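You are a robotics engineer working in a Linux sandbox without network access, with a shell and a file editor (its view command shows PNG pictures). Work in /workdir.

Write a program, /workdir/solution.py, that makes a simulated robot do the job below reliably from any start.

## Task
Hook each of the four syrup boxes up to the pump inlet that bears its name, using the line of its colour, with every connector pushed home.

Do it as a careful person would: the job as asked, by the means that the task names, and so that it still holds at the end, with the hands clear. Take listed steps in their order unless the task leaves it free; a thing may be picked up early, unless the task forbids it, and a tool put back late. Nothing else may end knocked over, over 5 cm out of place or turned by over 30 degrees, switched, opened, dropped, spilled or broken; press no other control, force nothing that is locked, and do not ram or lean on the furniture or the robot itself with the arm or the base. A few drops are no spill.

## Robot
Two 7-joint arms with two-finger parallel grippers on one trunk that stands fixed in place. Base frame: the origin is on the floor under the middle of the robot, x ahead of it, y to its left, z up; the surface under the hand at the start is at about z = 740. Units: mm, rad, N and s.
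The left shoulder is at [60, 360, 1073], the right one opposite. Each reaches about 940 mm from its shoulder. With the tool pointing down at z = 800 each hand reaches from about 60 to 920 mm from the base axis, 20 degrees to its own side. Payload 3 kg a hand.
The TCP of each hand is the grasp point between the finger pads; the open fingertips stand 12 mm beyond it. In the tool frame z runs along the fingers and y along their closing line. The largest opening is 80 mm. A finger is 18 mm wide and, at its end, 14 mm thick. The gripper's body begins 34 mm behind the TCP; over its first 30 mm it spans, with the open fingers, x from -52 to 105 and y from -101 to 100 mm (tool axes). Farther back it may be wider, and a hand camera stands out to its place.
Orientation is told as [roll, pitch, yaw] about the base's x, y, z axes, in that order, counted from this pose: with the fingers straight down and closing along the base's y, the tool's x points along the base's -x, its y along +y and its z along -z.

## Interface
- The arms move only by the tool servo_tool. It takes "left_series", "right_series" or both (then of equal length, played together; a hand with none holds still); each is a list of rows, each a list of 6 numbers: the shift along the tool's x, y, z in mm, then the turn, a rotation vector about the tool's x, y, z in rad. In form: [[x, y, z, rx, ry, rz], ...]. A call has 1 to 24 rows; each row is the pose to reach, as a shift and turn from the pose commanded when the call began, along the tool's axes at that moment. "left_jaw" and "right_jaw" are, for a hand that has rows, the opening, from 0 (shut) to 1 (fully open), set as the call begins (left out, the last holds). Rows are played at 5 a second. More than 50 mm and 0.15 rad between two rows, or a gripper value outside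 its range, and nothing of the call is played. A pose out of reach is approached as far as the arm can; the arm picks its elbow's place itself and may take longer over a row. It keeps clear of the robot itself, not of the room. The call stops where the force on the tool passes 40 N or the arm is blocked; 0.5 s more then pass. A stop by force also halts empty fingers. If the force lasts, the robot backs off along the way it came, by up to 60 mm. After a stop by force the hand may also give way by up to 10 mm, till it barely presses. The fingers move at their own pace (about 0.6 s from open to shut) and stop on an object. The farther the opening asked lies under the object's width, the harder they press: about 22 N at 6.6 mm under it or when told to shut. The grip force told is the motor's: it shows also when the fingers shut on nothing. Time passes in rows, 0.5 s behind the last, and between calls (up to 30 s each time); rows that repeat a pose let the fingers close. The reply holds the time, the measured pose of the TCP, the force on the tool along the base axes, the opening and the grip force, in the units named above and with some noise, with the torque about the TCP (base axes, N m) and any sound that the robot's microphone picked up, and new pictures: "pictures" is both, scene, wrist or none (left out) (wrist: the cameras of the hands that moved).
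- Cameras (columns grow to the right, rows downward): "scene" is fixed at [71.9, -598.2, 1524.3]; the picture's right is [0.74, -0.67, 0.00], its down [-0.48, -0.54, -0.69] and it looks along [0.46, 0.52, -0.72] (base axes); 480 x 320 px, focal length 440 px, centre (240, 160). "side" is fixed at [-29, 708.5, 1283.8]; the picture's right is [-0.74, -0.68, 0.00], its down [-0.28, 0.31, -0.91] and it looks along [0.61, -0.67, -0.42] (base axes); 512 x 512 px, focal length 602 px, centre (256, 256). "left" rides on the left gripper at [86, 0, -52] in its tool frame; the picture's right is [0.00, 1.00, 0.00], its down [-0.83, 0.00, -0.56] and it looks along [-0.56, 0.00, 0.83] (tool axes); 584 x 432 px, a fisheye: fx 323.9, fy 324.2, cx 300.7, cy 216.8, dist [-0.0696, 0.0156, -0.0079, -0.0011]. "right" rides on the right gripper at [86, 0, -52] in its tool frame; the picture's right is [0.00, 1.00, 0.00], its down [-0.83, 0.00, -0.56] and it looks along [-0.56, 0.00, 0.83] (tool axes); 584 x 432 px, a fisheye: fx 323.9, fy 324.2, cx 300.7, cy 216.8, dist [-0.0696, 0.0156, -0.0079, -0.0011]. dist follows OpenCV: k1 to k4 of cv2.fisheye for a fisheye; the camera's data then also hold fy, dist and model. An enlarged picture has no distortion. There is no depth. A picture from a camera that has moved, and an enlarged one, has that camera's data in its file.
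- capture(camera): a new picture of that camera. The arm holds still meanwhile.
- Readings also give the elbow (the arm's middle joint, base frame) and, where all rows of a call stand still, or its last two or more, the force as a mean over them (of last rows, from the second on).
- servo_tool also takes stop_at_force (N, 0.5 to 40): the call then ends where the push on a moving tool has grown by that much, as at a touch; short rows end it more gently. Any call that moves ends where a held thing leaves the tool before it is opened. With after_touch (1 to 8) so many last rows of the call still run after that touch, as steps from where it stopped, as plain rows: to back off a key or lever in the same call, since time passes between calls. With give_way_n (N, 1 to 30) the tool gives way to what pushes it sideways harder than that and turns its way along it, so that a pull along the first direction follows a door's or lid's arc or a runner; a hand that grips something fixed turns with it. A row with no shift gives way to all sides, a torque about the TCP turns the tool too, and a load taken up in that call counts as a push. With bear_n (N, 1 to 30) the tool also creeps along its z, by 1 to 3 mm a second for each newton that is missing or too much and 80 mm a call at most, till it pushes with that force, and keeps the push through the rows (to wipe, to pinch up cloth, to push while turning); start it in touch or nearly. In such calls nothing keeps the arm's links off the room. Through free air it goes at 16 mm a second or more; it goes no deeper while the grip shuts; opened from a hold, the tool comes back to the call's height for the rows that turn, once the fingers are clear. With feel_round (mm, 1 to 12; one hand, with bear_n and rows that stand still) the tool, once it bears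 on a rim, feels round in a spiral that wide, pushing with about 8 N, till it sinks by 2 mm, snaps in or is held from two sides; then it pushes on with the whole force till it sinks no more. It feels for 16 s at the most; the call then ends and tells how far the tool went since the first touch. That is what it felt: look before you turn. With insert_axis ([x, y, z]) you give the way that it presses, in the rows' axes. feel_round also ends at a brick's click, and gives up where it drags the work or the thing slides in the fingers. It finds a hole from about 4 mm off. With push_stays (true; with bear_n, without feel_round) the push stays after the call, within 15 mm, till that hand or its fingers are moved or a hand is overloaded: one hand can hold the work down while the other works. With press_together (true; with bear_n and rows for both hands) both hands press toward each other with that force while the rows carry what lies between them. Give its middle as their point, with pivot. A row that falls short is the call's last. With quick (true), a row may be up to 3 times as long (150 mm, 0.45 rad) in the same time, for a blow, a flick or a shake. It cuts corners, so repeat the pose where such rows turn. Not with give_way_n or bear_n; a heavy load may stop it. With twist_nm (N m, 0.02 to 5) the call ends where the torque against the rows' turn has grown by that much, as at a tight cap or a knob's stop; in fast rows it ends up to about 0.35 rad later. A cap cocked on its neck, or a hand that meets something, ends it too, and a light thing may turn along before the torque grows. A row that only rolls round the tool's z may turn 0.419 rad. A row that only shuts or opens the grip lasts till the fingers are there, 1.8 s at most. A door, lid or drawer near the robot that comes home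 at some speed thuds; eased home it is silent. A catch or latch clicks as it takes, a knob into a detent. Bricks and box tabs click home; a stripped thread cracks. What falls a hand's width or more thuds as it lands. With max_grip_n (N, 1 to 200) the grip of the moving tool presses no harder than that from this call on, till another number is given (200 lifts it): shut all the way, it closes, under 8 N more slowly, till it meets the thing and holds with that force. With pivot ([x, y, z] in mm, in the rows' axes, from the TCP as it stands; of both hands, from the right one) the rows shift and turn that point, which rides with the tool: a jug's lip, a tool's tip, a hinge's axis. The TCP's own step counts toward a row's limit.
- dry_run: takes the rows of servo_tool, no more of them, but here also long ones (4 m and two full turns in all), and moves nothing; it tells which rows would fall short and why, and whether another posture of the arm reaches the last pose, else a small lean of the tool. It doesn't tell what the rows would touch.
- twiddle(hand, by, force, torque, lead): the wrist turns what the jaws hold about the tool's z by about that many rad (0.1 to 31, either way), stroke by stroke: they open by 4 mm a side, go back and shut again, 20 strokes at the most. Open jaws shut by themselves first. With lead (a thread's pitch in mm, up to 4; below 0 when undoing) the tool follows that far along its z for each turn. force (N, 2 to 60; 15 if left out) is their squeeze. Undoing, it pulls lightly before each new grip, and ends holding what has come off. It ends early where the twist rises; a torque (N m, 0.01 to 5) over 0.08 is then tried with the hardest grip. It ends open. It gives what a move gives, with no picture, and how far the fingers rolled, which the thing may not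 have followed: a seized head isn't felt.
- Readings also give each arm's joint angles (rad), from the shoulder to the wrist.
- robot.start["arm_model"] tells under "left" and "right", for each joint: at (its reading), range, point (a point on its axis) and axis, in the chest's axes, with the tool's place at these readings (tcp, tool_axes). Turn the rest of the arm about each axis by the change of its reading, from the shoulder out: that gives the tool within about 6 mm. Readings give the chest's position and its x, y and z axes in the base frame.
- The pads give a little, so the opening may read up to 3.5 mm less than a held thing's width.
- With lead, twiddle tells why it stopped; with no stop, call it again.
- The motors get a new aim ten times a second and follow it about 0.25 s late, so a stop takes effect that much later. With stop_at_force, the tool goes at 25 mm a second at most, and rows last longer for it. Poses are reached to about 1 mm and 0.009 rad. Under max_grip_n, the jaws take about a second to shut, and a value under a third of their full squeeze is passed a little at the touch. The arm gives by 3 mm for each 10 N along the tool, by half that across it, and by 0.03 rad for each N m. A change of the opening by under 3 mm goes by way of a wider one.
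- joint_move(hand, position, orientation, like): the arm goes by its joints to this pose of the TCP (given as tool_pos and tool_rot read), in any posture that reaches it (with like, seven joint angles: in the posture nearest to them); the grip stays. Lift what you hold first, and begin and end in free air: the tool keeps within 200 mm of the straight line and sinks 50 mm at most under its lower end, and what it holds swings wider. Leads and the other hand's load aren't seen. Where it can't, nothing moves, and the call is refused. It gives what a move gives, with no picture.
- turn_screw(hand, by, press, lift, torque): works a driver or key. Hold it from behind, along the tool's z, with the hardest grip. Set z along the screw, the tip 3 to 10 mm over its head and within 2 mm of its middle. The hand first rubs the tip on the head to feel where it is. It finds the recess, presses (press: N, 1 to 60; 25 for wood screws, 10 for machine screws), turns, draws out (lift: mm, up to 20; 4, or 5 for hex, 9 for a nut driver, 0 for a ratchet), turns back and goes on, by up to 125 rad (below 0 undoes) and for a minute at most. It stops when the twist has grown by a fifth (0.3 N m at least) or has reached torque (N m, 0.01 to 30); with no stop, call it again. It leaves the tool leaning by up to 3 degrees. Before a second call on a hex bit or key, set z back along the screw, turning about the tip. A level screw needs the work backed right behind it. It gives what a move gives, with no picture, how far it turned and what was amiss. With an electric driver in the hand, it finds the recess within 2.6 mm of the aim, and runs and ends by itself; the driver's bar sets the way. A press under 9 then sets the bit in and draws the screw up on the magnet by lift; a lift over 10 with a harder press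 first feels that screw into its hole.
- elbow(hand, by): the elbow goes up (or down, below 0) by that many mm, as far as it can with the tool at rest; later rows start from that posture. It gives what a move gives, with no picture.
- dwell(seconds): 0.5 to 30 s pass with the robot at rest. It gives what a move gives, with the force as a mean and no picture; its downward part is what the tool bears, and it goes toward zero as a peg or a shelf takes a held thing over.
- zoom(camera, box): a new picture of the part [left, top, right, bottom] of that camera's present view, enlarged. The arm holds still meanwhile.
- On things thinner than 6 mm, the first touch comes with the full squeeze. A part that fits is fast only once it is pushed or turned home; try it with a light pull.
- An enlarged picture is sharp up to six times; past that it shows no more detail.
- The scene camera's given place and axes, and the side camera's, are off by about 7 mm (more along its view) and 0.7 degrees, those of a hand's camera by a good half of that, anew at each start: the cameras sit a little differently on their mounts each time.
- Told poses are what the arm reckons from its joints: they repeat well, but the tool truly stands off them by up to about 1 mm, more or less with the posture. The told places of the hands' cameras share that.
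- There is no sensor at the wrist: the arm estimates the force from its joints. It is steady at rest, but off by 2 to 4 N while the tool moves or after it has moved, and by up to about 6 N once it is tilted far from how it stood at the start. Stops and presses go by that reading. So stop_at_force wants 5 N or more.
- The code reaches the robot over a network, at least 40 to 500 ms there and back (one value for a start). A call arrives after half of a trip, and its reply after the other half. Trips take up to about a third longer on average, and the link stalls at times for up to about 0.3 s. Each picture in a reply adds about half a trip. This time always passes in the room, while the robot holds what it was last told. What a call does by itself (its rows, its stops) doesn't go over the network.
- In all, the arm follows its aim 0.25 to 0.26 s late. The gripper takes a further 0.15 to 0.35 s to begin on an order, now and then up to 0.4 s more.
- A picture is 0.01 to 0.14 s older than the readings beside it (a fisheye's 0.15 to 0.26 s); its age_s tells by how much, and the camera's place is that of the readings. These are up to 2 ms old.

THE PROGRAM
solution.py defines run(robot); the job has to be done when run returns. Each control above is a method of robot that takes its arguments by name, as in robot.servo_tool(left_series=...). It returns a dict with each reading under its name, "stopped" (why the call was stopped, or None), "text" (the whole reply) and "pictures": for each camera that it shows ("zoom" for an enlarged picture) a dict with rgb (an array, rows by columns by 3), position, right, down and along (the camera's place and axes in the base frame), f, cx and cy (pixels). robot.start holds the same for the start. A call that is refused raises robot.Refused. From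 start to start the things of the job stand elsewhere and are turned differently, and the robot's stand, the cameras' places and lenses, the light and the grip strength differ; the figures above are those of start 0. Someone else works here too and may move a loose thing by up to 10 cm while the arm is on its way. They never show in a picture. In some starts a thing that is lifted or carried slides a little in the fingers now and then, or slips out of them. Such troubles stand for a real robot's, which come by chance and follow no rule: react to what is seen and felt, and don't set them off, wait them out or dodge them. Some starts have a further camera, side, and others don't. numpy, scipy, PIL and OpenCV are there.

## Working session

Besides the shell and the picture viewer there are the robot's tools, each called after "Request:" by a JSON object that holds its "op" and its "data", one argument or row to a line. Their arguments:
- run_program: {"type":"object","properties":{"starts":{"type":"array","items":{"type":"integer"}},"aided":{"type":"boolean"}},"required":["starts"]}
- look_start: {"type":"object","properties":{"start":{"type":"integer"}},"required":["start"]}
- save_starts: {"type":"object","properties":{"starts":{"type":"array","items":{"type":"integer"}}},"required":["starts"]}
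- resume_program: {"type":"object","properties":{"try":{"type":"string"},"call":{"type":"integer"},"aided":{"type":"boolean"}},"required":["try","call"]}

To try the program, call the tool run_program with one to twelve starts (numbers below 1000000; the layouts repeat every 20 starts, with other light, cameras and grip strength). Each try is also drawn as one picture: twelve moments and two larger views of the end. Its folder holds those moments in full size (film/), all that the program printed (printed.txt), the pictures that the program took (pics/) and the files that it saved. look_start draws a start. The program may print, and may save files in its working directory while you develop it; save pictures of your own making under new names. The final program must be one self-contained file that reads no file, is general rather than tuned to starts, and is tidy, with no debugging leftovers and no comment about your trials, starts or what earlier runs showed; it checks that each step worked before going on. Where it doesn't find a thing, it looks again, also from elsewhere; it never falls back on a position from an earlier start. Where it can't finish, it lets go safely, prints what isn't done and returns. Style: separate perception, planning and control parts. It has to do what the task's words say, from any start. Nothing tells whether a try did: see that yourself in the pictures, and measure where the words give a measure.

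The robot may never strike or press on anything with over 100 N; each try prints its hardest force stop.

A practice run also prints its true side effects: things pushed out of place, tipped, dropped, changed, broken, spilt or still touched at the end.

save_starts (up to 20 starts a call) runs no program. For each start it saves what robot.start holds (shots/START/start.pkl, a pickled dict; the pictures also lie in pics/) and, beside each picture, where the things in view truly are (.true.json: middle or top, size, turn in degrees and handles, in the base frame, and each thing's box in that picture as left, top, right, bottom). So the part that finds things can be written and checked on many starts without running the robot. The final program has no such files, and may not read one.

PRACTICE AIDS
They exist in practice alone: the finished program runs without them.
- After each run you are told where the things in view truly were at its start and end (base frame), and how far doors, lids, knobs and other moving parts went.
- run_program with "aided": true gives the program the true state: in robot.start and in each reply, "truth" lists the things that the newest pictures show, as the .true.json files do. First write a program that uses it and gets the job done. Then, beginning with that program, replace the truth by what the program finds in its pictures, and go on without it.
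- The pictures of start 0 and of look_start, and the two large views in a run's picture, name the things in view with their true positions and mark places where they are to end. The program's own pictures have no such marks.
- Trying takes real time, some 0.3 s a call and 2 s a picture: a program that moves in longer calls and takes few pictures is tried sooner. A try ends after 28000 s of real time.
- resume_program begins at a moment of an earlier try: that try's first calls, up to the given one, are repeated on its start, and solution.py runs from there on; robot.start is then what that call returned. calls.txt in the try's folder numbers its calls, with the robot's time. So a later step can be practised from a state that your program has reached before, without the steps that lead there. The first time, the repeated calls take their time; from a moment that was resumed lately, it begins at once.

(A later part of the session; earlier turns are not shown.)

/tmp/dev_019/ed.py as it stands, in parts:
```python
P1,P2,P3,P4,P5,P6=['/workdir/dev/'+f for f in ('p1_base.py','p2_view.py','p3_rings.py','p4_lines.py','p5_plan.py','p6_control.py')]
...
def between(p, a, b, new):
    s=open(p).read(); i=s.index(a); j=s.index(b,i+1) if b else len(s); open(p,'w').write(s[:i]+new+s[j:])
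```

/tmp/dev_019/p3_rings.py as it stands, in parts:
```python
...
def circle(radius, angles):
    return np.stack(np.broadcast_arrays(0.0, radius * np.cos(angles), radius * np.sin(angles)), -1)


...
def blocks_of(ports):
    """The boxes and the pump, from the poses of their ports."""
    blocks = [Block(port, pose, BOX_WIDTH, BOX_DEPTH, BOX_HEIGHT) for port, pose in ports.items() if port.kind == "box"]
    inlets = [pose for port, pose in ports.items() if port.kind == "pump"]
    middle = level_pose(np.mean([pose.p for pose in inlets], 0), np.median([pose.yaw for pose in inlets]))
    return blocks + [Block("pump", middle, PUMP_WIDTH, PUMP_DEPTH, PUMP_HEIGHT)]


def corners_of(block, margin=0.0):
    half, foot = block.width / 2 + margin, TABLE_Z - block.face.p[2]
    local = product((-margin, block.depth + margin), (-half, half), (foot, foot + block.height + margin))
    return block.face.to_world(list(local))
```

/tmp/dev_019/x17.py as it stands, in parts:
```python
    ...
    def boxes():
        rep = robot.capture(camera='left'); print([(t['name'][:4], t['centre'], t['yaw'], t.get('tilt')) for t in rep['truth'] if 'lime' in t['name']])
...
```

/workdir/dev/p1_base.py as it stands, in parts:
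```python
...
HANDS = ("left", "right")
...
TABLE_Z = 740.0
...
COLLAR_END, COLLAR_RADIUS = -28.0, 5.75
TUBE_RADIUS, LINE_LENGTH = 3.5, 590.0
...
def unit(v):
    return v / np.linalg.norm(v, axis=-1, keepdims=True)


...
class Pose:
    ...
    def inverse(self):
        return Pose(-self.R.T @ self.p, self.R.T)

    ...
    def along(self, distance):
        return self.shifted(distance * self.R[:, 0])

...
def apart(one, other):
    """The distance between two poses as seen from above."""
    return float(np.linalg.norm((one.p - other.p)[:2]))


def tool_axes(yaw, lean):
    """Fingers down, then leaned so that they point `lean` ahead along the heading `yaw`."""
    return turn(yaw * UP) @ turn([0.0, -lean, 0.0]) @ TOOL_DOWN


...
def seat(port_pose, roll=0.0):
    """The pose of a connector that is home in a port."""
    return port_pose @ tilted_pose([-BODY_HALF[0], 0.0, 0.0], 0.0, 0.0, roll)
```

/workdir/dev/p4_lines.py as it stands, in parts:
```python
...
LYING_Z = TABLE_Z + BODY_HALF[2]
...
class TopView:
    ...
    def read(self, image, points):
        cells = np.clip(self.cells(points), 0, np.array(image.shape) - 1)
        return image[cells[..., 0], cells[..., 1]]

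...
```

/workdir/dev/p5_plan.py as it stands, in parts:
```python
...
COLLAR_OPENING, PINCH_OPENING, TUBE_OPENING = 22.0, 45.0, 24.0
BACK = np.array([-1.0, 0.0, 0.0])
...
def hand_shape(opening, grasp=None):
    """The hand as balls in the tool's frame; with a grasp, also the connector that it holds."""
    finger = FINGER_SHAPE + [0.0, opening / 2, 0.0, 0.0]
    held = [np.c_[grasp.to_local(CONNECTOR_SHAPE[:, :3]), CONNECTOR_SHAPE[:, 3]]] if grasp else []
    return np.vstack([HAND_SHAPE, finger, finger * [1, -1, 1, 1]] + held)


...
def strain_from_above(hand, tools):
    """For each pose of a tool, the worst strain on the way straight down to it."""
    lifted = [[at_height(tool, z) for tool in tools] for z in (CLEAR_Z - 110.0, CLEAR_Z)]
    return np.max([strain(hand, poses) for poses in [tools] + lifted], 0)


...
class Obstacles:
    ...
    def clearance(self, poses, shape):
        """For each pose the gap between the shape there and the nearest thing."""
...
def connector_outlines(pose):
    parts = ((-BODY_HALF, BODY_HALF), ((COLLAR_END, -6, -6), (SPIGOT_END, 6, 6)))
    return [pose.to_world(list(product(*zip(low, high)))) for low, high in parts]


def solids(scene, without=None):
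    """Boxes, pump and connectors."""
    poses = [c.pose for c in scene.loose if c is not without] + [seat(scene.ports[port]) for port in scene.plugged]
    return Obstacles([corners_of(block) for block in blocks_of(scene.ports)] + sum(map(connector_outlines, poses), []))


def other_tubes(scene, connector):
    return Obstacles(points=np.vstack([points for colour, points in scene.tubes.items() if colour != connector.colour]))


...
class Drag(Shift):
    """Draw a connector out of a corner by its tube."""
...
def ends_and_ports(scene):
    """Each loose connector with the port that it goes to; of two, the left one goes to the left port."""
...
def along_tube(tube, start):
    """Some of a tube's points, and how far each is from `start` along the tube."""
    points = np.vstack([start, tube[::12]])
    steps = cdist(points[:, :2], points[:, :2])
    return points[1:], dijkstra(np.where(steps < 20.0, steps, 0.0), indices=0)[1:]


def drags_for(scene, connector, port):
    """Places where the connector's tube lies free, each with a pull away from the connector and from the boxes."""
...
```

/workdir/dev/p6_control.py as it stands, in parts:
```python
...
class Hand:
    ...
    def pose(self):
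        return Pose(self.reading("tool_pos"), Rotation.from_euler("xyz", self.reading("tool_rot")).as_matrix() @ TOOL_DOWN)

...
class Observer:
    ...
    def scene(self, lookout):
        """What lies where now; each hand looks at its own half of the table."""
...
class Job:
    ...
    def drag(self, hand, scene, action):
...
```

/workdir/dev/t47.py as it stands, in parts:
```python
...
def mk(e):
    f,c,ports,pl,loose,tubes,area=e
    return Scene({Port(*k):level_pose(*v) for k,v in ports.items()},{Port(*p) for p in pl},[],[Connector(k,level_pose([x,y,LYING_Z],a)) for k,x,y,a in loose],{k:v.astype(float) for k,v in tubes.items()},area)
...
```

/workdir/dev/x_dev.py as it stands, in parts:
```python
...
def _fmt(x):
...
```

```bash
cd /workdir/dev; cat p4_lines.py; cat t47.py scenes.py ed.py t_common.py build.sh x_dev.py
```

```text
# ---- Lines ---------------------------------------------------------------------------

LYING_Z = TABLE_Z + BODY_HALF[2]
LEAST_SCORE = 1.1


@dataclass(eq=False)
class Connector:
    colour: str
    pose: Pose


def line_colours(rgb, white):
    """For each pixel the index of the line's colour that it shows, or -1."""
    hue, purity, depth = hue_purity_depth(rgb, white)
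    warm = (hue > -45) & (hue < 100)
    kinds = {"green": (hue >= 100) & (purity > 0.3), "brown": warm & (purity > 0.16) & (purity <= 0.62),
             "red": (hue > -45) & (hue < 30) & (purity > 0.62), "orange": warm & (hue >= 30) & (purity > 0.62)}
    return np.select([kinds[colour] & (depth > 0.25) for colour in COLOURS], range(len(COLOURS)), -1)


class TopView:
    """The table as a picture shows it, laid out at one pixel a millimetre."""

    def __init__(self, view, xs, ys, blocks):
        self.view = view
        self.points = grid_of(xs, ys, LYING_Z)[:, :, 0]
        self.origin = self.points[0, 0, :2]
        pixels = view.project(self.points)
        hidden = np.zeros(pixels.shape[:2], np.uint8)
        for block in blocks:
            shadow = self.cells(view.at_height(corners_of(block, 3.0), LYING_Z))
            cv2.fillConvexPoly(hidden, cv2.convexHull(shadow[:, ::-1].astype(np.int32)), 1)
        seen = view.shows(pixels) & view.past_hand(self.points) & (hidden == 0)
        rgb = cv2.GaussianBlur(view.sample(pixels), (0, 0), 0.7)
        coarse = np.where(seen[..., None], rgb, view.white)[::4, ::4].astype(np.uint8)
        ground = cv2.resize(cv2.medianBlur(coarse, 17), rgb.shape[1::-1])
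        self.colours = np.where(seen, line_colours(rgb, ground), -1)

    def cells(self, points):
        return np.rint(points[..., :2] - self.origin).astype(int)

    def read(self, image, points):
        cells = np.clip(self.cells(points), 0, np.array(image.shape) - 1)
        return image[cells[..., 0], cells[..., 1]]

    def tube_points(self, colour):
        mask = (self.colours == COLOURS.index(colour)).astype(np.uint8)
        return self.points[cv2.morphologyEx(mask, cv2.MORPH_OPEN, np.ones((4, 4))) > 0]

    def connectors(self, colour):
        """Rough poses of what looks like a connector of this colour, each with a score."""
        mask = (self.colours == COLOURS.index(colour)).astype(np.uint8)
        glare = binary_fill_holes(mask) & (cv2.morphologyEx(mask, cv2.MORPH_CLOSE, np.ones((17, 17))) > 0)
        mask = (glare | (mask > 0)).astype(np.float32)
        filled = cv2.GaussianBlur(mask, (0, 0), 7.0)
        peaks = np.argwhere((filled == cv2.dilate(filled, np.ones((31, 31)))) & (filled > 0.55))
        body = grid_of(np.arange(-14.0, 15, 4), np.arange(-9.0, 10, 3), 0.0)
        flanks = grid_of(np.arange(-12.0, 13, 4), [-18.0, 18.0], 0.0)
        tail = grid_of(np.arange(-46.0, -32, 2), [-1.0, 1.0], 0.0)
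        collar = grid_of([-26.0, -24.0], [-2.0, 2.0], 0.0)
        found = []
        for peak in peaks[np.argsort(-filled[tuple(peaks.T)])[:8]]:
            poses = [level_pose(self.points[tuple(peak)], yaw) for yaw in np.radians(np.arange(0, 360, 3))]
            shares = [[self.read(mask, pose.to_world(part)).mean() for part in (body, flanks, tail, collar)]
                      for pose in poses]
            scores = np.array(shares) @ [1.5, -1.0, 1.0, -0.5]
            scores = (2 * scores + np.roll(scores, 1) + np.roll(scores, -1)) / 4
            found.append((scores.max(), Connector(colour, poses[int(np.argmax(scores))])))
        return found


def outline_of(view, pose):
    """Points of the body's sharp core whose rounding makes its outline, and their outward ways in the picture."""
    core = np.array(list(product((-1, 1), repeat=3))) * BODY_CORE
    pixels = view.project(pose.to_world(core))
    hull = cv2.convexHull(pixels.astype(np.float32), returnPoints=False)[:, 0]
    edges = pixels[np.roll(hull, -1)] - pixels[hull]
    outward = unit(edges[:, ::-1] * [1, -1])
    outward *= np.sign(np.sum(outward * (pixels[hull] - pixels.mean(0))))
    scale = view.mm_per_pixel(pose.p)
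    points, normals = [], []
    for i, j, edge, normal, before in zip(hull, np.roll(hull, -1), edges, outward, np.roll(outward, 1, 0)):
        corner = np.linspace(0.0, 1.0, 2 + int(np.linalg.norm(normal - before) * BODY_ROUNDING))[1:-1]
        side = np.linspace(0.0, 1.0, 2 + int(np.linalg.norm(edge) * scale / 1.2))
        points += [core[i]] * len(corner) + [core[i] + share * (core[j] - core[i]) for share in side]
        normals += [unit(before + share * (normal - before)) for share in corner] + [normal] * len(side)
    points, normals = np.array(points), np.array(normals)
    rim = outline_pixels(view, pose, points, normals)
    keep = view.shows(rim, 6)
    for start, end, radius in ((BODY_HALF[0], SPIGOT_END, SPIGOT_RADIUS), (-BODY_HALF[0], COLLAR_END - 12, COLLAR_RADIUS)):
        axis = view.project(pose.to_world(np.outer(np.linspace(start, end, 12), [1, 0, 0])))
        keep &= np.linalg.norm(rim[:, None] - axis, axis=-1).min(1) * scale > radius + 1.0
    return points[keep], normals[keep]


def outline_pixels(view, pose, points, normals):
    world = pose.to_world(points)
    return view.project(world) + normals * BODY_ROUNDING * view.focal[0] / view.camera.to_local(world)[:, 2:]


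def body_pixels(view, pose):
    return view.sample(view.project(pose.to_world(grid_of(np.arange(-13.0, 14, 2), np.arange(-9.0, 10, 2), 4.0)))).reshape(-1, 3)


def outline_edges(view, pose, reach):
    """Where the body's colour ends near the outline that `pose` gives it, and how many points were tried."""
    points, normals = outline_of(view, pose)
    rim = outline_pixels(view, pose, points, normals)
    offsets = np.linspace(-reach, reach, 25) / view.mm_per_pixel(pose.p)
    if len(points) < 20:
        return points[:0], normals[:0], rim[:0], 20
    inside = chroma(body_pixels(view, pose), view.white)
    own = unit(np.linalg.norm(inside, axis=1) @ inside + 1e-9)
    colours = chroma(view.sample(rim[:, None] + offsets[:, None] * normals[:, None], view.smoothed), view.white)
    alike = colours @ own
    unlike = np.linalg.norm(colours - alike[..., None] * own, axis=-1)
    plain = 0.5 * max(np.median(alike.max(1)), 0.3)
    place, height = step_along(-np.clip((alike - 2.0 * np.maximum(unlike - 0.15, 0)) / plain, 0, 1), offsets)
    good = height > 0.4
    return points[good], normals[good], (rim + place[:, None] * normals)[good], len(points)


def fit_body(views, guess, sigma):
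    """The pose of a connector's body from its outline in enlarged pictures, and the share of that which fits.

    `sigma` tells how far the height, the pitch and the roll may be from those of the guess. The first
    of two pictures may be off sideways by a little.
    """
    def posed(x, view=None):
        return tilted_pose(x[:3] + np.r_[x[6:], 0.0] * (view is views[0] and len(views) > 1), *x[3:6])

    def gaps(x):
        return np.concatenate([np.sum((outline_pixels(view, posed(x, view), points, normals) - edge) * normals, 1)
                               * view.mm_per_pixel(x[:3]) for view, (points, normals, edge, _) in zip(views, matches)])

    def misfit(x):
        gap = gaps(x)
        damped = np.sign(gap) * np.sqrt(np.log1p((gap / scale) ** 2)) * scale
        return np.r_[damped / 0.5, (x - start) / np.r_[20.0, 20.0, sigma[0], 0.5, sigma[1:], 0.6, 0.6]]

    x = start = np.r_[guess.p, guess.yaw, guess.pitch, np.arctan2(guess.R[2, 1], guess.R[2, 2]), 0.0, 0.0]
    for reach in (6.0, 4.0, 2.5, 1.5):
        matches, scale = [outline_edges(view, posed(x, view), reach) for view in views], 0.3 * reach
        x = least_squares(misfit, x, x_scale=[1, 1, 1, 0.05, 0.05, 0.05, 1, 1], max_nfev=15).x
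    return posed(x), np.sum(np.abs(gaps(x)) < 0.6) / sum(match[-1] for match in matches)


def resting_height(pose):
    """The height at which a body so turned touches the table."""
    return TABLE_Z + BODY_ROUNDING + np.abs(pose.R[2]) @ (BODY_HALF - BODY_ROUNDING)


def shows_colour(view, pose, colour):
    return np.mean(line_colours(body_pixels(view, pose), view.white) == COLOURS.index(colour)) > 0.3


def shows_ring(view, pose, colour):
    rgb = view.sample(view.project(pose.to_world(circle(14.5, np.arange(24) * np.pi / 12))))
    return np.mean(line_colours(rgb, view.white) == COLOURS.index(colour)) > 0.5


def find_again(view, connector, blocks):
    """The connector in a picture from nearly above it, or None where it isn't about where it was."""
    xs, ys = (centre + np.arange(-80.0, 81.0) for centre in connector.pose.p[:2])
    found = [(score, guess) for score, guess in TopView(view, xs, ys, blocks).connectors(connector.colour)
             if score > LEAST_SCORE and apart(guess.pose, connector.pose) < 25.0]
    if not found:
        return None
    guess = max(found, key=lambda entry: entry[0])[1]
    pose, support = fit_body([view], guess.pose, (0.02, 0.001, 0.3))
    return Connector(guess.colour, level_pose(pose.p, pose.yaw)) if support > 0.4 else None


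def exact_pose(above, close, rough):
    """How a connector lies, from a picture from above and a slanting one; it may be propped up on a tube."""
    best, most = rough, 0.45
    for rise, roll in product((0.0, 5.0, 12.0, 20.0), (0.0, 0.5, -0.5)):
        if most < 0.8:
            guess = tilted_pose(above.at_height(rough.p, LYING_Z + rise), rough.yaw, 0.0, roll)
            pose, support = fit_body([above, close], guess, (5.0, 0.15, 0.3))
            if support > most and pose.p[2] > resting_height(pose) - 3.5:
                best, most = pose, support + 0.03
    if best is not rough and best.p[2] < LYING_Z + 2.5:
        flat, support = fit_body([above, close], level_pose([*best.p[:2], LYING_Z], best.yaw), (0.02, 0.001, 0.001))
        if support > most - 0.25:
            return flat
    return at_height(best, max(best.p[2], resting_height(best)))


def gap_to_seat(view, port, port_pose, roll):
    """How far a port's connector stands out from its seat in a picture from above, or None where that doesn't show."""
    guesses = [seat(port_pose, roll + twist).along(-out) for out in (1.0, 7.0) for twist in (-0.3, 0.0, 0.3)]
    pose, support = max((fit_body([view], guess, (0.3, 0.02, 0.3)) for guess in guesses), key=lambda fit: fit[1])
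    off = seat(port_pose).to_local(pose.p)
    return -off[0] if support > 0.4 and abs(off[1]) < 6.0 and shows_colour(view, pose, port.colour) else None


def tube_heights(view, points, seats):
    """Puts points of a tube where they are on their lines of sight: it hangs from its plugged ends."""
    levels = np.arange(PORT_Z, TABLE_Z + TUBE_RADIUS, -4.2)
    placed = view.at_height(points, levels[-1])
    collars = np.reshape([pose.along(COLLAR_END).p[:2] for pose in seats], (-1, 1, 2))
    for z in levels[-2::-1]:
        trial = view.at_height(points, z)
        distance = np.linalg.norm(trial[:, :2] - collars, axis=-1).min(0, initial=np.inf)
        raised = hanging_height(distance) >= z - 2.1
        placed[raised] = trial[raised]
    return placed


def hanging_height(distance):
    """Height of a tube at this distance from its plugged end."""
    share = np.clip(distance / 150.0, 0.0, 1.0)
    return PORT_Z - (PORT_Z - TABLE_Z - TUBE_RADIUS) * share * share * (3 - 2 * share)


@dataclass
class Scene:
    ports: dict
    plugged: set
    propped: list
    loose: list
    tubes: dict
    area: np.ndarray
exec(open('/workdir/dev/t_common.py').read())
from itertools import islice
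x=open('/workdir/dev/x_dev.py').read(); exec(x[x.index('def _fmt'):x.index('def _note')])
S=pickle.load(open('/workdir/dev/scenes.pkl','rb'))
def mk(e):
    f,c,ports,pl,loose,tubes,area=e
    return Scene({Port(*k):level_pose(*v) for k,v in ports.items()},{Port(*p) for p in pl},[],[Connector(k,level_pose([x,y,LYING_Z],a)) for k,x,y,a in loose],{k:v.astype(float) for k,v in tubes.items()},area)
if __name__=='__main__':
  for a in sys.argv[2:]:
    s,c=a.split(':')
    for e in ([e for e in S if e[0].endswith(s)] if c=='all' else [min((e for e in S if e[0].endswith(s)),key=lambda e:abs(e[1]-int(c)))]):
        t=time.time(); acts=list(islice(Planner().actions(mk(e)),int(sys.argv[1])))
        print(e[0][-2:],e[1],'%.1fs'%(time.time()-t),*['\n    '*(len(acts)>1)+_fmt(a) for a in acts])
# builds scenes.pkl: (folder, call, ports, plugged, loose, tubes, area) from runs' traces and pictures
exec(open('/workdir/dev/t_common.py').read())
class H:
    def __init__(s,n): s.name=n
out=[]
for f in sys.argv[1:]:
    V=run_views(f); hands=[H('left'),H('right')]; ob=Observer(hands); last=None
    for l in open(f'/workdir/runs/{f}/trace.txt'):
        w=l.split()
        if len(w)<2: continue
        if w[1]=='ports': ob.ports={Port(k,c): level_pose([float(x),float(y),790],np.radians(float(a))) for k,c,x,y,a in re.findall(r'(\w+):(\w+) P\((\S+) (\S+) \S+ y(\S+) ',l)}
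        if w[1]=='choose':
            m=re.search(r'\((\w+):(\w+) ',l); last=Port(*m.groups()) if m else None
        if w[1]=='plug' and w[2]=='->': ob.plugged[last]=None
        if w[1]=='scene':
            c=int(w[0]); ks=[k for k in V if k<=c and V[k][1].dist is not None]
            views={h:V[max(k for k in ks if V[k][0]==h.name and V[k][1].camera.p[2]>1150)][1] for h in hands}
            xs, outward = ob.pump[0] + np.arange(-TABLE_BEFORE_PUMP, 100.0), np.arange(-70.0, TABLE_BESIDE_PUMP)
            tops={h:TopView(v,xs,np.sort(ob.pump[1]+SIDE[h.name]*outward),blocks_of(ob.ports)) for h,v in views.items()}
            loose=[(k,float(x),float(y),np.radians(float(a))) for k,x,y,a in re.findall(r'(\w+) (-?\d+) (-?\d+) y(-?\d+)',l)]
            if ob.area is None:
                pl=np.array([e[1:3] for e in loose]+[p.p[:2] for p in ob.ports.values()]); ob.area=np.array([pl.min(0)-[0,60],pl.max(0)+[0,60]])
            out.append((f,c,{tuple(k):(v.p,v.yaw) for k,v in ob.ports.items()},[tuple(p) for p in ob.plugged],loose,{k:ob.tube(k,tops).astype(np.float32) for k in COLOURS},ob.area))
    print(f,len(out))
pickle.dump(out,open('/workdir/dev/scenes.pkl','wb'))
P1,P2,P3,P4,P5,P6=['/workdir/dev/'+f for f in ('p1_base.py','p2_view.py','p3_rings.py','p4_lines.py','p5_plan.py','p6_control.py')]
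def sub(p, old, new):
    s=open(p).read(); assert s.count(old)==1, (p, s.count(old), old); open(p,'w').write(s.replace(old,new))
def between(p, a, b, new):
    s=open(p).read(); i=s.index(a); j=s.index(b,i+1) if b else len(s); open(p,'w').write(s[:i]+new+s[j:])
import pickle, glob, time, sys, json, re
src = ''.join(open(f).read() for f in sorted(glob.glob('/workdir/dev/p[0-9]*.py')))
exec(compile(src, 'all', 'exec'), globals())
import util
np.set_printoptions(precision=2, suppress=True, linewidth=170)
def tool_of(rep, h): return Pose(np.array(rep[h + '_tool_pos'], float), Rotation.from_euler('xyz', rep[h + '_tool_rot']).as_matrix() @ TOOL_DOWN)
def true_ports(s):
    out = {}
    for t in util.truth(s):
        if 'box' in t['name']:
            y = np.radians(t['yaw'] + 90); out[t['name'].split()[0]] = (np.array(t['centre']) - 85 * heading(y), np.degrees(y))
    return out
def survey_views(s, run='006'):
    st = pickle.load(open(f'/workdir/shots/{s}/start.pkl', 'rb'))
    rel = {h: View(st['pictures'][h], tool_of(st, h)).told.inverse() @ tool_of(st, h) for h in HANDS}
    out = []
    for h, rep, pic in pickle.load(open(f'/workdir/runs/{run}_start{s}/log.pkl', 'rb')):
        if pic.get('model') == 'fisheye': tool = View(pic, Pose(np.zeros(3), np.eye(3))).told @ rel[h]
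        out.append((h, View(pic, tool)))
    return out
def run_views(folder, refit=False):
    """{call number: (hand, View)} with the mounts fitted in that run."""
    from PIL import Image
    folder = '/workdir/runs/' + folder
    data = pickle.load(open(folder + '/log.pkl', 'rb')); start, log = data[:2]
    cal = data[2] if len(data) > 2 else None
    files = sorted((f for f in glob.glob(folder + '/pics/*.png') if not f.split('/')[-1].startswith('000')), key=lambda f: int(f.split('/')[-1].split('_')[0]))
    out, rd, k = {}, dict(start), 0
    for i, (n, kw, rep) in enumerate(log):
        rd.update(rep)
        for cam, pic in rep.get('pictures', {}).items():
            h = kw.get('camera', cam)
            pic = dict(pic, rgb=np.array(Image.open(files[k]).convert('RGB'))); k += 1
            if h in HANDS: out[i + 1] = (h, View(pic, tool_of(rd, h), *(cal[h] if cal else ())))
    if refit:
        for h in HANDS:
            vs = [View(v.picture, v.tool, np.zeros(6), v.white) for k, (hh, v) in sorted(out.items())[:8] if hh == h]
            m = fit_mount(vs, sum((sight_ports(v) for v in vs), []))
            for hh, v in out.values():
                if hh == h: v.camera = v.mounted(m)
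    return out
def overlay(view, poses, path=None, scale=1):
    im = cv2.resize(view.rgb.astype(np.uint8), None, fx=scale, fy=scale).copy()
    for pose, col in poses:
        pts, nrm = outline_of(view, pose)
        for u, v in (outline_pixels(view, pose, pts, nrm) + 0.5) * scale - 0.5: cv2.circle(im, (int(round(u)), int(round(v))), 1, col, -1)
    if path: cv2.imwrite(path, im[..., ::-1])
    return im
def folder_views(folder, s):
    """[(file number, hand, kind, View)] from a run's pics alone; mounts fitted from its first 8 pictures."""
    st = pickle.load(open(f'/workdir/shots/{s % 20}/start.pkl', 'rb'))
    rel = {h: View(st['pictures'][h], tool_of(st, h)).told.inverse() @ tool_of(st, h) for h in HANDS}
    files = sorted((f for f in glob.glob(f'/workdir/runs/{folder}/pics/*.png') if not f.split('/')[-1].startswith('000')), key=lambda f: int(f.split('/')[-1].split('_')[0]))
    out = []; last = {}
    for f in files:
        n, kind = f.split('/')[-1][:-4].split('_'); pic = util.load(f)
        if kind in HANDS: h = kind
        else: h = min(last, key=lambda k: np.linalg.norm(last[k] - pic['position'])) if min(np.linalg.norm(last[k] - pic['position']) for k in last) < 2 else h
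        if kind in HANDS: last[h] = pic['position']
        out.append((int(n), h, kind, View(pic, View(pic, Pose(np.zeros(3), np.eye(3))).told @ rel[h])))
    for h in HANDS:
        vs = [v for n, hh, k, v in out[:8] if hh == h]
        table = vs[0].project(grid_of(np.arange(350.0, 470, 5), np.arange(-250.0, 250, 5) + vs[0].camera.p[1], TABLE_Z))
        white = np.median(vs[0].sample(table).reshape(-1, 3), 0)
        for v in vs: v.white = white
        m = fit_mount(vs, sum((sight_ports(v) for v in vs), []))
        for n, hh, k, v in out:
            if hh == h: v.white = white; v.camera = v.mounted(m)
    return out
def hovers(path='/workdir/view/hovers.pkl'):
    def mk(e):
        pic, tp, tR, cp, cR, w = e; v = View(dict(pic, rgb=cv2.imdecode(pic['rgb'], 1)), Pose(tp, tR), white=w); v.camera = Pose(cp, cR); return v
    for folder, a, b, h, col, c, yaw, A, B in pickle.load(open(path, 'rb')):
        yield f'{folder[-2:]}:{b}', h, col, level_pose(c, np.radians(yaw)).along(-1.0), mk(A), mk(B)
def crop(v, poses, centre, mm=32, size=240, label='', gamma=0.65):
    import copy
    p = v.project(centre).astype(int); r = int(mm / v.mm_per_pixel(centre)); w = copy.copy(v); w.rgb = 255 * (v.rgb / 255) ** gamma
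    im = np.pad(overlay(w, poses), ((400, 400), (400, 400), (0, 0)))
    im = cv2.resize(im[p[1] + 400 - r:p[1] + 400 + r, p[0] + 400 - r:p[0] + 400 + r], (size, size), interpolation=cv2.INTER_AREA)
    cv2.putText(im, label, (3, 14), 0, 0.45, (0, 0, 255), 1); return im
def sheet(ims, cols, path='/workdir/view/a.png'):
    ims = ims + [ims[0] * 0] * (-len(ims) % cols)
    cv2.imwrite(path, np.vstack([np.hstack(ims[k:k + cols]) for k in range(0, len(ims), cols)])[..., ::-1])
#!/bin/sh
# build.sh [final]
cd /workdir/dev
if [ "$1" = final ]; then cat p[0-9]*.py > ../solution.py; else cat p[0-9]*.py x_dev.py > ../solution.py; fi
python3 -c "import ast;ast.parse(open('../solution.py').read())"


# ---- dev logging (not part of the final program) ----
import pickle as _pk, traceback as _tb, time as _time
np.set_printoptions(precision=1, suppress=True, linewidth=200)
_LOG = []; _LINES = []; _T = [0.0]
def _fmt(x):
    if isinstance(x, Pose): return 'P(%.1f %.1f %.1f y%.1f p%.1f r%.0f)' % (*x.p, np.degrees(x.yaw), np.degrees(x.pitch), np.degrees(np.arctan2(x.R[2, 1], x.R[2, 2])))
    if isinstance(x, Action): return '%s %s %s at %.0f %.0f y%.0f grasp y%.0f l%.0f cost %.0f ' % (type(x).__name__, x.hand, _fmt(x.port), *x.connector.pose.p[:2], np.degrees(x.connector.pose.yaw), np.degrees(facing(x.grasp)), -np.degrees(x.grasp.pitch), x.cost) + ('roll %.0f easy %d tube %.0f' % (np.degrees(x.roll), x.easy, x.tube_gap) if isinstance(x, Plug) else 'goal %.0f %.0f f%.0f l%.0f' % (*x.goal.p[:2], np.degrees(facing(x.goal)), -np.degrees(x.goal.pitch)) if isinstance(x, Shift) else '')
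    if isinstance(x, Connector): return type(x).__name__ + '(' + ' '.join(_fmt(v) for v in vars(x).values()) + ')'
    if isinstance(x, Port): return x.kind + ':' + x.colour
    if isinstance(x, Ring): return 'Ring(%s s%.2f)' % (_fmt(x.pose), x.support)
    if isinstance(x, Hand): return x.name
    if isinstance(x, Scene): return 'Scene(' + '; '.join('%s %.0f %.0f y%.0f' % (c.colour, *c.pose.p[:2], np.degrees(c.pose.yaw)) for c in x.loose) + ')'
    if isinstance(x, (tuple, list)): return '[' + ' '.join(_fmt(v) for v in x[:8]) + ']'
    if isinstance(x, View): return 'view'
    if isinstance(x, float): return '%.2f' % x
    return str(x)[:80]
def _note(*a): _LINES.append('%3d ' % len(_LOG) + ' '.join(str(x) for x in a))
def _true(rep):
    try:
        pic = rep['pictures']['zoom']; out = []
        for t in rep.get('truth') or []:
            if 'connector' in t['name']:
                c = np.array(t['centre']); d = c - pic['position']; z = d @ pic['along']
                u, v = pic['cx'] + pic['f'] * (d @ pic['right']) / z, pic['cy'] + pic['f'] * (d @ pic['down']) / z
                out.append((np.hypot(u - 292, v - 292), 'TRUE %s %s y%.0f' % (t['name'].split()[0], c, np.degrees(wrap(np.radians(t['yaw'] + 90))))))
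        return min(out)[1] if out else ''
    except Exception as e: return repr(e) + str(rep.get('truth'))[:200]
class _Proxy:
    def __init__(s, r): s.r = r; s.start = r.start; s.Refused = r.Refused
    def __getattr__(s, name):
        def f(**kw):
            rep = getattr(s.r, name)(**kw)
            _LOG.append((name, kw, {k: ({c: {a: b for a, b in p.items() if a != 'rgb'} for c, p in v.items()} if k == 'pictures' else v) for k, v in rep.items()}))
            h = 'left' if 'left_series' in kw or kw.get('hand') == 'left' else 'right'
            if name == 'dry_run': _note('  dry', h, rep['text'][:230])
            elif h + '_tool_pos' in rep:
                _note('  %s %s t%.0f n%d' % (name[:5], h[0], rep['time'], len(kw.get(h + '_series', []))), {k: (round(v, 2) if isinstance(v, float) else v) for k, v in kw.items() if 'series' not in k and k not in ('like', 'position', 'orientation', 'insert_axis')} or '', 'p', np.array(rep[h + '_tool_pos']), 'r', np.degrees(rep[h + '_tool_rot']), 'F', np.array(rep[h + '_contact_force']), 'w', rep[h + '_grip_width'], ('HEARD ' + str(rep['heard'])) if rep.get('heard') else '', ('STOP ' + rep['stopped'][:110]) if rep['stopped'] else '')
            else: _note('  ' + name, kw, _true(rep) if name == 'zoom' else '')
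            return rep
        return f
def _trace(owner, name, show=lambda a: ''):
    f = getattr(owner, name) if owner else globals()[name]
    def g(*a, **k):
        try: r = f(*a, **k)
        except Setback as e: _note(name, 'SETBACK', e); raise
        _note(name, show(a), '->', _fmt(r)); return r
    setattr(owner, name, g) if owner else globals().__setitem__(name, g)
for _o, _n in ((Job, 'choose'), (Observer, 'scene'), (Job, 'plug'), (Job, 'shift'), (Job, 'nudge'), (Job, 'drag'), (Job, 'hover'), (Job, 'take_by_collar'), (None, 'find_again')): _trace(_o, _n)
_trace(Observer, 'gap', lambda a: _fmt(a[2]))
_trace(None, 'shows_ring'); _trace(None, 'fit_mount'); _trace(Job, 'press_again')
_ph = Job.push_home
def _push_home(s, hand, port, roll, grasp):
    seated = seat(s.observer.ports[port], roll); _note('push_home', _fmt(seated), 'tool', _fmt(seated @ grasp)); return _ph(s, hand, port, roll, grasp)
Job.push_home = _push_home
_sv = Observer.survey
def _survey(s):
    r = _sv(s); _note('ports', '; '.join(_fmt(k) + ' ' + _fmt(v) for k, v in s.ports.items())); _note('propped', s.propped); return r
Observer.survey = _survey
_fb = Observer.find_box
def _find_box(s, hand, port):
    old = s.ports[port]; r = _fb(s, hand, port); _note('find_box', _fmt(port), _fmt(old), '->', _fmt(s.ports[port])); return r
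Observer.find_box = _find_box
_HANDS = []
_hi = Hand.__init__
def _hand_init(s, *a): _hi(s, *a); _HANDS.append(s)
Hand.__init__ = _hand_init
_run = run
def run(robot):
    t0 = _time.time()
    try: _run(_Proxy(robot))
    except Exception:
        _note(_tb.format_exc()); print(_tb.format_exc()[-900:])
    finally:
        _note('real %.0f s, cpu %.0f s' % (_time.time() - t0, _time.process_time()))
        if True:
            _pk.dump(({k: v for k, v in robot.start.items() if k != 'pictures'}, _LOG, {h.name: (h.mount, h.white) for h in _HANDS}), open('log.pkl', 'wb')); open('trace.txt', 'w').write('\n'.join(_LINES) + '\n')
```

```bash
cd /workdir/dev; python3 t47.py 1 44:all 57:all 2>&1 | cut -c1-200
```

```text
44 34 0.3s Plug right pump:orange at 232 224 y81 grasp y0 l19 cost 19 roll 0 easy 1 tube 13
44 49 0.4s Plug right pump:orange at 232 227 y80 grasp y0 l19 cost 19 roll 0 easy 1 tube 13
44 91 0.2s Plug right pump:green at 369 -35 y-138 grasp y0 l23 cost 0 roll 0 easy 1 tube 10
44 134 0.5s Plug right pump:orange at 232 227 y80 grasp y0 l19 cost 19 roll 0 easy 1 tube 13
44 157 0.5s Plug right pump:orange at 232 227 y80 grasp y0 l19 cost 19 roll 0 easy 1 tube 13
44 180 0.2s Plug left pump:brown at 355 235 y126 grasp y0 l23 cost 0 roll 0 easy 1 tube 7
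44 219 0.3s Plug right pump:orange at 232 227 y80 grasp y0 l19 cost 19 roll 0 easy 1 tube 13
44 239 0.3s Plug right pump:orange at 232 227 y80 grasp y0 l19 cost 19 roll 0 easy 1 tube 14
44 264 0.3s Plug left pump:orange at 233 198 y75 grasp y0 l27 cost 11 roll 5 easy 1 tube 28
44 304 0.6s Shift left pump:red at 287 -230 y-108 grasp y110 l-10 cost 112 goal 241 -168 f-35 l-10
44 321 0.7s Shift left pump:red at 288 -230 y-111 grasp y110 l-10 cost 119 goal 242 -168 f-38 l-10
44 341 0.7s Shift left pump:red at 288 -230 y-111 grasp y110 l-10 cost 119 goal 242 -168 f-38 l-10
44 359 0.7s Shift left pump:red at 286 -228 y-114 grasp y110 l-10 cost 123 goal 240 -166 f-41 l-10
44 388 0.7s Shift left pump:red at 260 -232 y-72 grasp y110 l-10 cost 104 goal 342 -134 f45 l-10
44 411 0.2s Plug left pump:red at 348 -140 y-18 grasp y0 l23 cost 2 roll 0 easy 1 tube 19
44 451 0.6s Shift left box:green at 296 394 y141 grasp y-90 l-30 cost 143 goal 347 274 f72 l-30
44 493 0.2s Plug right box:orange at 250 -157 y-69 grasp y0 l23 cost 35 roll -35 easy 1 tube 77
44 526 0.6s Shift left box:green at 296 395 y141 grasp y-90 l-30 cost 142 goal 347 275 f72 l-30
44 550 0.2s Plug right box:red at 255 347 y90 grasp y0 l27 cost 70 roll 30 easy 1 tube 21
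44 573 0.2s Plug right box:red at 266 254 y54 grasp y0 l23 cost 66 roll 30 easy 1 tube 76
44 596 0.8s Shift left box:red at 363 186 y12 grasp y-90 l-0 cost 52 goal 363 138 f-88 l-0
44 658 0.1s Plug right box:red at 364 146 y-3 grasp y0 l27 cost 67 roll 30 easy 1 tube 2
44 720 0.1s Plug right box:red at 422 200 y3 grasp y0 l27 cost 67 roll 30 easy 1 tube 1
44 782 0.1s Plug right box:red at 481 298 y15 grasp y0 l27 cost 67 roll 30 easy 1 tube 2
44 815 0.2s Plug right box:red at 484 272 y3 grasp y0 l23 cost 51 roll 30 easy 1 tube -1
44 833 0.2s Plug right box:red at 484 272 y3 grasp y0 l23 cost 51 roll 30 easy 1 tube -1
44 855 0.3s Plug right box:red at 484 272 y3 grasp y0 l23 cost 51 roll 30 easy 1 tube -1
44 879 0.7s Shift left box:red at 401 265 y12 grasp y-90 l-0 cost 89 goal 353 137 f-107 l-0
44 914 0.1s Plug left box:green at 264 376 y159 grasp y0 l27 cost 36 roll 30 easy 1 tube 8
44 951 0.6s Shift left box:green at 292 390 y153 grasp y-100 l-30 cost 162 goal 279 382 f67 l-30
44 982 0.2s Plug left box:green at 278 378 y156 grasp y0 l23 cost 34 roll 30 easy 1 tube 5
44 1019 0.5s Shift right box:green at 292 365 y159 grasp y-70 l28 cost 195 goal 325 213 f100 l28
44 1059 0.0s
44 1077 0.5s Shift right box:green at 292 363 y162 grasp y-70 l33 cost 186 goal 326 210 f103 l33
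44 1117 0.0s
57 34 0.2s Plug left pump:brown at 365 355 y93 grasp y0 l23 cost 0 roll 0 easy 1 tube 25
57 130 0.1s Plug right pump:green at 373 -134 y-108 grasp y0 l23 cost 0 roll 0 easy 1 tube 3
57 189 0.4s Shift left pump:orange at 252 401 y93 grasp y-90 l-30 cost 98 goal 277 353 f-1 l-30
57 212 0.1s Plug left pump:orange at 268 246 y93 grasp y0 l27 cost 31 roll 25 easy 1 tube 25
57 254 0.3s Plug left pump:brown at 365 355 y90 grasp y0 l23 cost 0 roll 0 easy 1 tube 19
57 290 0.2s Plug right pump:green at 376 -84 y-96 grasp y0 l23 cost 0 roll 0 easy 1 tube 10
57 326 0.3s Plug left pump:brown at 366 349 y93 grasp y0 l23 cost 0 roll 0 easy 1 tube 21
57 362 0.7s Shift right pump:red at 343 -314 y-87 grasp y90 l-10 cost 51 goal 346 -266 f4 l-10
57 385 0.8s Shift right pump:red at 337 -281 y-123 grasp y100 l-20 cost 85 goal 325 -221 f-46 l-20
57 410 0.2s Plug right pump:red at 336 -340 y-105 grasp y0 l19 cost 7 roll 0 easy 1 tube 12
57 450 0.5s Shift left box:green at 503 457 y75 grasp y-80 l28 cost 357 goal 351 327 f13 l28
57 483 0.5s Shift left box:green at 503 457 y75 grasp y-80 l28 cost 353 goal 351 327 f13 l28
57 562 0.5s Shift left box:green at 504 460 y93 grasp y-90 l33 cost 326 goal 321 326 f40 l33
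57 585 0.5s Shift left box:green at 504 460 y96 grasp y-90 l28 cost 326 goal 322 326 f43 l28
57 608 0.5s Shift left box:green at 504 460 y93 grasp y-90 l33 cost 326 goal 321 326 f40 l33
57 643 0.5s Shift left box:green at 504 460 y93 grasp y-90 l33 cost 326 goal 321 326 f40 l33
57 676 0.5s
57 700 0.0s
57 706 0.6s
57 736 0.0s
```

```bash
cd /workdir/dev; cat > t48.py <<'EOF'
exec(open('/workdir/dev/t47.py').read().split("if __name__")[0])
def draw(scene, extra=(), path='/workdir/view/a.png'):
    im=np.full((620,1300,3),255,np.uint8)
    def px(p): return (int(650-p[1]),int(800-p[0]))
    cols={'green':(0,160,0),'brown':(40,70,120),'red':(0,0,220),'orange':(0,140,255)}
    for b in blocks_of(scene.ports):
        cv2.polylines(im,[cv2.convexHull(np.array([px(p) for p in corners_of(b)]))],True,(90,90,90),1)
    for k,t in scene.tubes.items():
        for p in t[::2]: cv2.circle(im,px(p),1,cols[k],-1)
    for c in scene.loose:
        for o in connector_outlines(c.pose): cv2.polylines(im,[cv2.convexHull(np.array([px(p) for p in o]))],True,(0,0,0),1)
    cv2.rectangle(im,px(scene.area[0]),px(scene.area[1]),(200,200,200),1)
    for a,b in extra: cv2.arrowedLine(im,px(a),px(b),(255,0,0),1)
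    cv2.imwrite(path,im)
s,c=sys.argv[1].split(':')
e=min((e for e in S if e[0].endswith(s)),key=lambda e:abs(e[1]-int(c)))
sc=mk(e); print(_fmt(sc), sc.plugged)
ex=[]
for con,port in ends_and_ports(sc):
    pts,d=along_tube(sc.tubes[con.colour], con.pose.along(COLLAR_END-8).p)
    print(port, _fmt(con), len(pts), np.isfinite(d).sum(), np.sort(d[np.isfinite(d)])[-1:] )
    ds=drags_for(sc,con,port)
    for a in ds: print('  ',_fmt(a)); ex.append(((con.pose@a.grasp).p,a.goal.p))
draw(sc,ex)
EOF
python3 t48.py 57:676
```

```text
Scene(green 504 465 y93) {Port(kind='pump', colour='green'), Port(kind='box', colour='red'), Port(kind='box', colour='brown'), Port(kind='box', colour='orange'), Port(kind='pump', colour='brown'), Port(kind='pump', colour='orange'), Port(kind='pump', colour='red')}
Port(kind='box', colour='green') Connector(green P(504.0 465.0 751.0 y93.0 p0.0 r0)) 384 384 [520.81]
```

View /workdir/view/a.png

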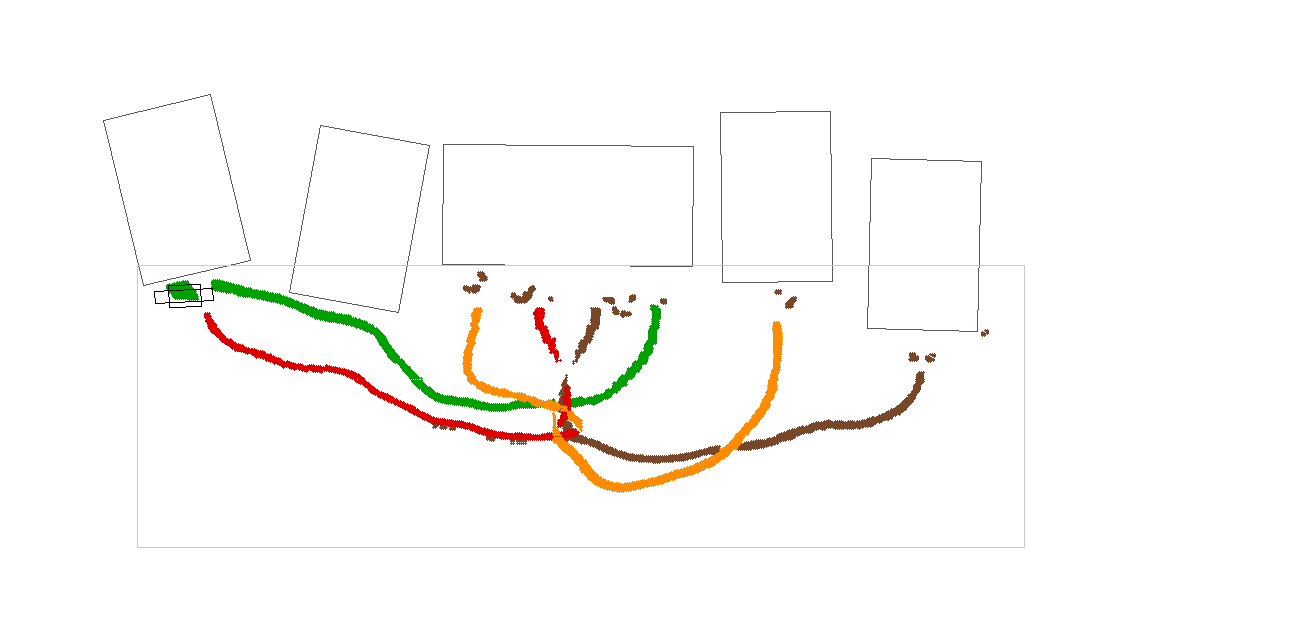

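```bash
cd /workdir/dev; cat > /tmp/e.py <<'EOF'
exec(open('ed.py').read())
between(P5,'def drags_for','def resting_places','''def drags_for(scene, connector, port):
    """Places where the connector's tube lies free, each with a pull away from the connector and from the boxes."""
    hard, soft = solids(scene), other_tubes(scene, connector)
    shape, tube = hand_shape(TUBE_OPENING), scene.tubes[connector.colour]
    seats = [seat(scene.ports[other]) for other in scene.plugged if other.colour == connector.colour]
    drags = []
    for point, distance in zip(*along_tube(tube, connector.pose.along(COLLAR_END - 8.0).p)):
        near = tube[np.linalg.norm(tube - point, axis=1) < 16.0, :2]
        if len(near) < 100 or not 15.0 < distance < 380.0 or point[2] > LYING_Z:
            continue
        spread, ways = np.linalg.eigh(np.cov(near.T))
        way = ways[:, 1] * np.sign(ways[0, 1] + 1e-9)
        pick = Pose(np.r_[near.mean(0), TABLE_Z + 13.5], tool_axes(np.arctan2(way[1], way[0]), 0.0))
        for back in (0.9, 0.5, 0.1) if spread[1] > 6.0 * spread[0] else ():
            pull = (80.0 + 0.2 * distance) * unit(unit((pick.p - connector.pose.p) * [1, 1, 0]) + back * BACK)
            goal = Pose(np.r_[np.clip((pick.p + pull)[:2], *scene.area), pick.p[2] + 3.0], pick.R)
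            room = hard.clearance([pick, goal], shape).min()
            taut = any(apart(goal, end) > max(apart(pick, end), LINE_LENGTH - distance - 120.0) for end in seats)
            if room >= 6.0 and apart(pick, goal) > 30.0 and not taut:
                crowded = np.maximum(6.0 - soft.clearance([pick], shape)[0], 0)
                cost = 0.3 * distance - 30.0 * back + max(20.0 - room, 0) + 12.0 * crowded
                drags += [Drag(hand, port, connector, connector.pose.inverse() @ pick,
                               cost + strain_from_above(hand, [pick, goal]).max(), goal) for hand in HANDS]
                break
    return sorted(drags, key=lambda drag: drag.cost)[:30:5]


''')
EOF
python3 /tmp/e.py; python3 t48.py 57:676;  python3 t48.py 57:450
```

```text
Scene(green 504 465 y93) {Port(kind='box', colour='brown'), Port(kind='box', colour='red'), Port(kind='box', colour='orange'), Port(kind='pump', colour='brown'), Port(kind='pump', colour='green'), Port(kind='pump', colour='red'), Port(kind='pump', colour='orange')}
Port(kind='box', colour='green') Connector(green P(504.0 465.0 751.0 y93.0 p0.0 r0)) 384 384 [520.81]
Scene(green 503 457 y75; brown 397 -290 y-105; red 326 222 y81; orange 292 -293 y-84) {Port(kind='pump', colour='red'), Port(kind='pump', colour='green'), Port(kind='pump', colour='brown'), Port(kind='pump', colour='orange')}
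Port(kind='box', colour='green') Connector(green P(503.0 457.0 751.0 y75.0 p0.0 r0)) 411 411 [513.29]
   Drag left box:green at 503 457 y75 grasp y1 l-0 cost 213 goal 332 39 f76 l-0
   Drag left box:green at 503 457 y75 grasp y1 l-0 cost 216 goal 331 35 f76 l-0
   Drag right box:green at 503 457 y75 grasp y-0 l-0 cost 217 goal 333 44 f75 l-0
   Drag left box:green at 503 457 y75 grasp y6 l-0 cost 219 goal 329 25 f81 l-0
   Drag left box:green at 503 457 y75 grasp y11 l-0 cost 220 goal 329 19 f86 l-0
   Drag right box:green at 503 457 y75 grasp y-162 l-0 cost 221 goal 329 10 f-87 l-0
Port(kind='box', colour='brown') Connector(brown P(397.0 -290.0 751.0 y-105.0 p0.0 r0)) 445 260 [299.46]
   Drag right box:brown at 397 -290 y-105 grasp y50 l-0 cost 13 goal 341 -43 f-55 l-0
   Drag right box:brown at 397 -290 y-105 grasp y52 l-0 cost 14 goal 337 -39 f-53 l-0
   Drag left box:brown at 397 -290 y-105 grasp y54 l-0 cost 16 goal 332 -35 f-51 l-0
   Drag right box:brown at 397 -290 y-105 grasp y55 l-0 cost 17 goal 329 -32 f-50 l-0
   Drag right box:brown at 397 -290 y-105 grasp y55 l-0 cost 17 goal 327 -30 f-50 l-0
   Drag left box:brown at 397 -290 y-105 grasp y56 l-0 cost 18 goal 325 -29 f-49 l-0
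Port(kind='box', colour='red') Connector(red P(326.0 222.0 751.0 y81.0 p0.0 r0)) 342 168 [168.45]
   Drag right box:red at 326 222 y81 grasp y-5 l-0 cost -20 goal 257 107 f76 l-0
   Drag right box:red at 326 222 y81 grasp y-2 l-0 cost -17 goal 253 95 f79 l-0
   Drag left box:red at 326 222 y81 grasp y-5 l-0 cost -15 goal 257 107 f76 l-0
   Drag left box:red at 326 222 y81 grasp y-4 l-0 cost -14 goal 255 100 f77 l-0
   Drag left box:red at 326 222 y81 grasp y-2 l-0 cost -13 goal 253 95 f79 l-0
   Drag left box:red at 326 222 y81 grasp y0 l-0 cost -11 goal 253 88 f81 l-0
Port(kind='box', colour='orange') Connector(orange P(292.0 -293.0 751.0 y-84.0 p0.0 r0)) 455 455 [524.74]
   Drag left box:orange at 292 -293 y-84 grasp y174 l-0 cost -11 goal 253 -150 f90 l-0
   Drag left box:orange at 292 -293 y-84 grasp y-5 l-0 cost -10 goal 253 -154 f-89 l-0
   Drag left box:orange at 292 -293 y-84 grasp y174 l-0 cost -10 goal 253 -139 f90 l-0
   Drag left box:orange at 292 -293 y-84 grasp y174 l-0 cost -9 goal 253 -136 f90 l-0
   Drag left box:orange at 292 -293 y-84 grasp y-6 l-0 cost -7 goal 253 -126 f-90 l-0
   Drag left box:orange at 292 -293 y-84 grasp y-2 l-0 cost -7 goal 253 -168 f-86 l-0
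```

```bash
cd /workdir/dev; cat > /tmp/t.py <<'EOF'
import sys; sys.argv=['x','57:676']
exec(open('/workdir/dev/t48.py').read())
scene=sc; connector,port=ends_and_ports(sc)[0]
hard, soft = solids(scene), other_tubes(scene, connector)
shape, tube = hand_shape(TUBE_OPENING), scene.tubes[connector.colour]
seats = [seat(scene.ports[other]) for other in scene.plugged if other.colour == connector.colour]
for point, distance in sorted(zip(*along_tube(tube, connector.pose.along(COLLAR_END - 8.0).p)),key=lambda e:e[1])[::10]:
    near = tube[np.linalg.norm(tube - point, axis=1) < 16.0, :2]
    spread, ways = np.linalg.eigh(np.cov(near.T)); way = ways[:, 1] * np.sign(ways[0, 1] + 1e-9)
    pick = Pose(np.r_[near.mean(0), TABLE_Z + 13.5], tool_axes(np.arctan2(way[1], way[0]), 0.0))
    print(point, '%.0f'%distance, len(near), '%.1f'%(spread[1]/spread[0]), hard.clearance([pick],shape), soft.clearance([pick],shape), '%.0f'%np.degrees(np.arctan2(way[1], way[0])))
EOF
python3 /tmp/t.py
```

```text
Traceback (most recent call last):
  File "/tmp/t.py", line 2, in <module>
    exec(open('/workdir/dev/t48.py').read())
    ~~~~^^^^^^^^^^^^^^^^^^^^^^^^^^^^^^^^^^^^
  File "<string>", line 1, in <module>
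  File "<string>", line 1, in <module>
  File "<string>", line 4, in <module>
ModuleNotFoundError: No module named 'util'
```

```bash
cd /workdir/dev; PYTHONPATH=. python3 /tmp/t.py
```

```text
Traceback (most recent call last):
  File "/tmp/t.py", line 2, in <module>
    exec(open('/workdir/dev/t48.py').read())
    ~~~~^^^^^^^^^^^^^^^^^^^^^^^^^^^^^^^^^^^^
  File "<string>", line 1, in <module>
  File "<string>", line 1, in <module>
  File "<string>", line 3, in <module>
  File "all", line 8, in <module>
    near = tube[np.linalg.norm(tube - point, axis=1) < 16.0, :2]
    ^^^^^^
ModuleNotFoundError: No module named 'cv2'
```

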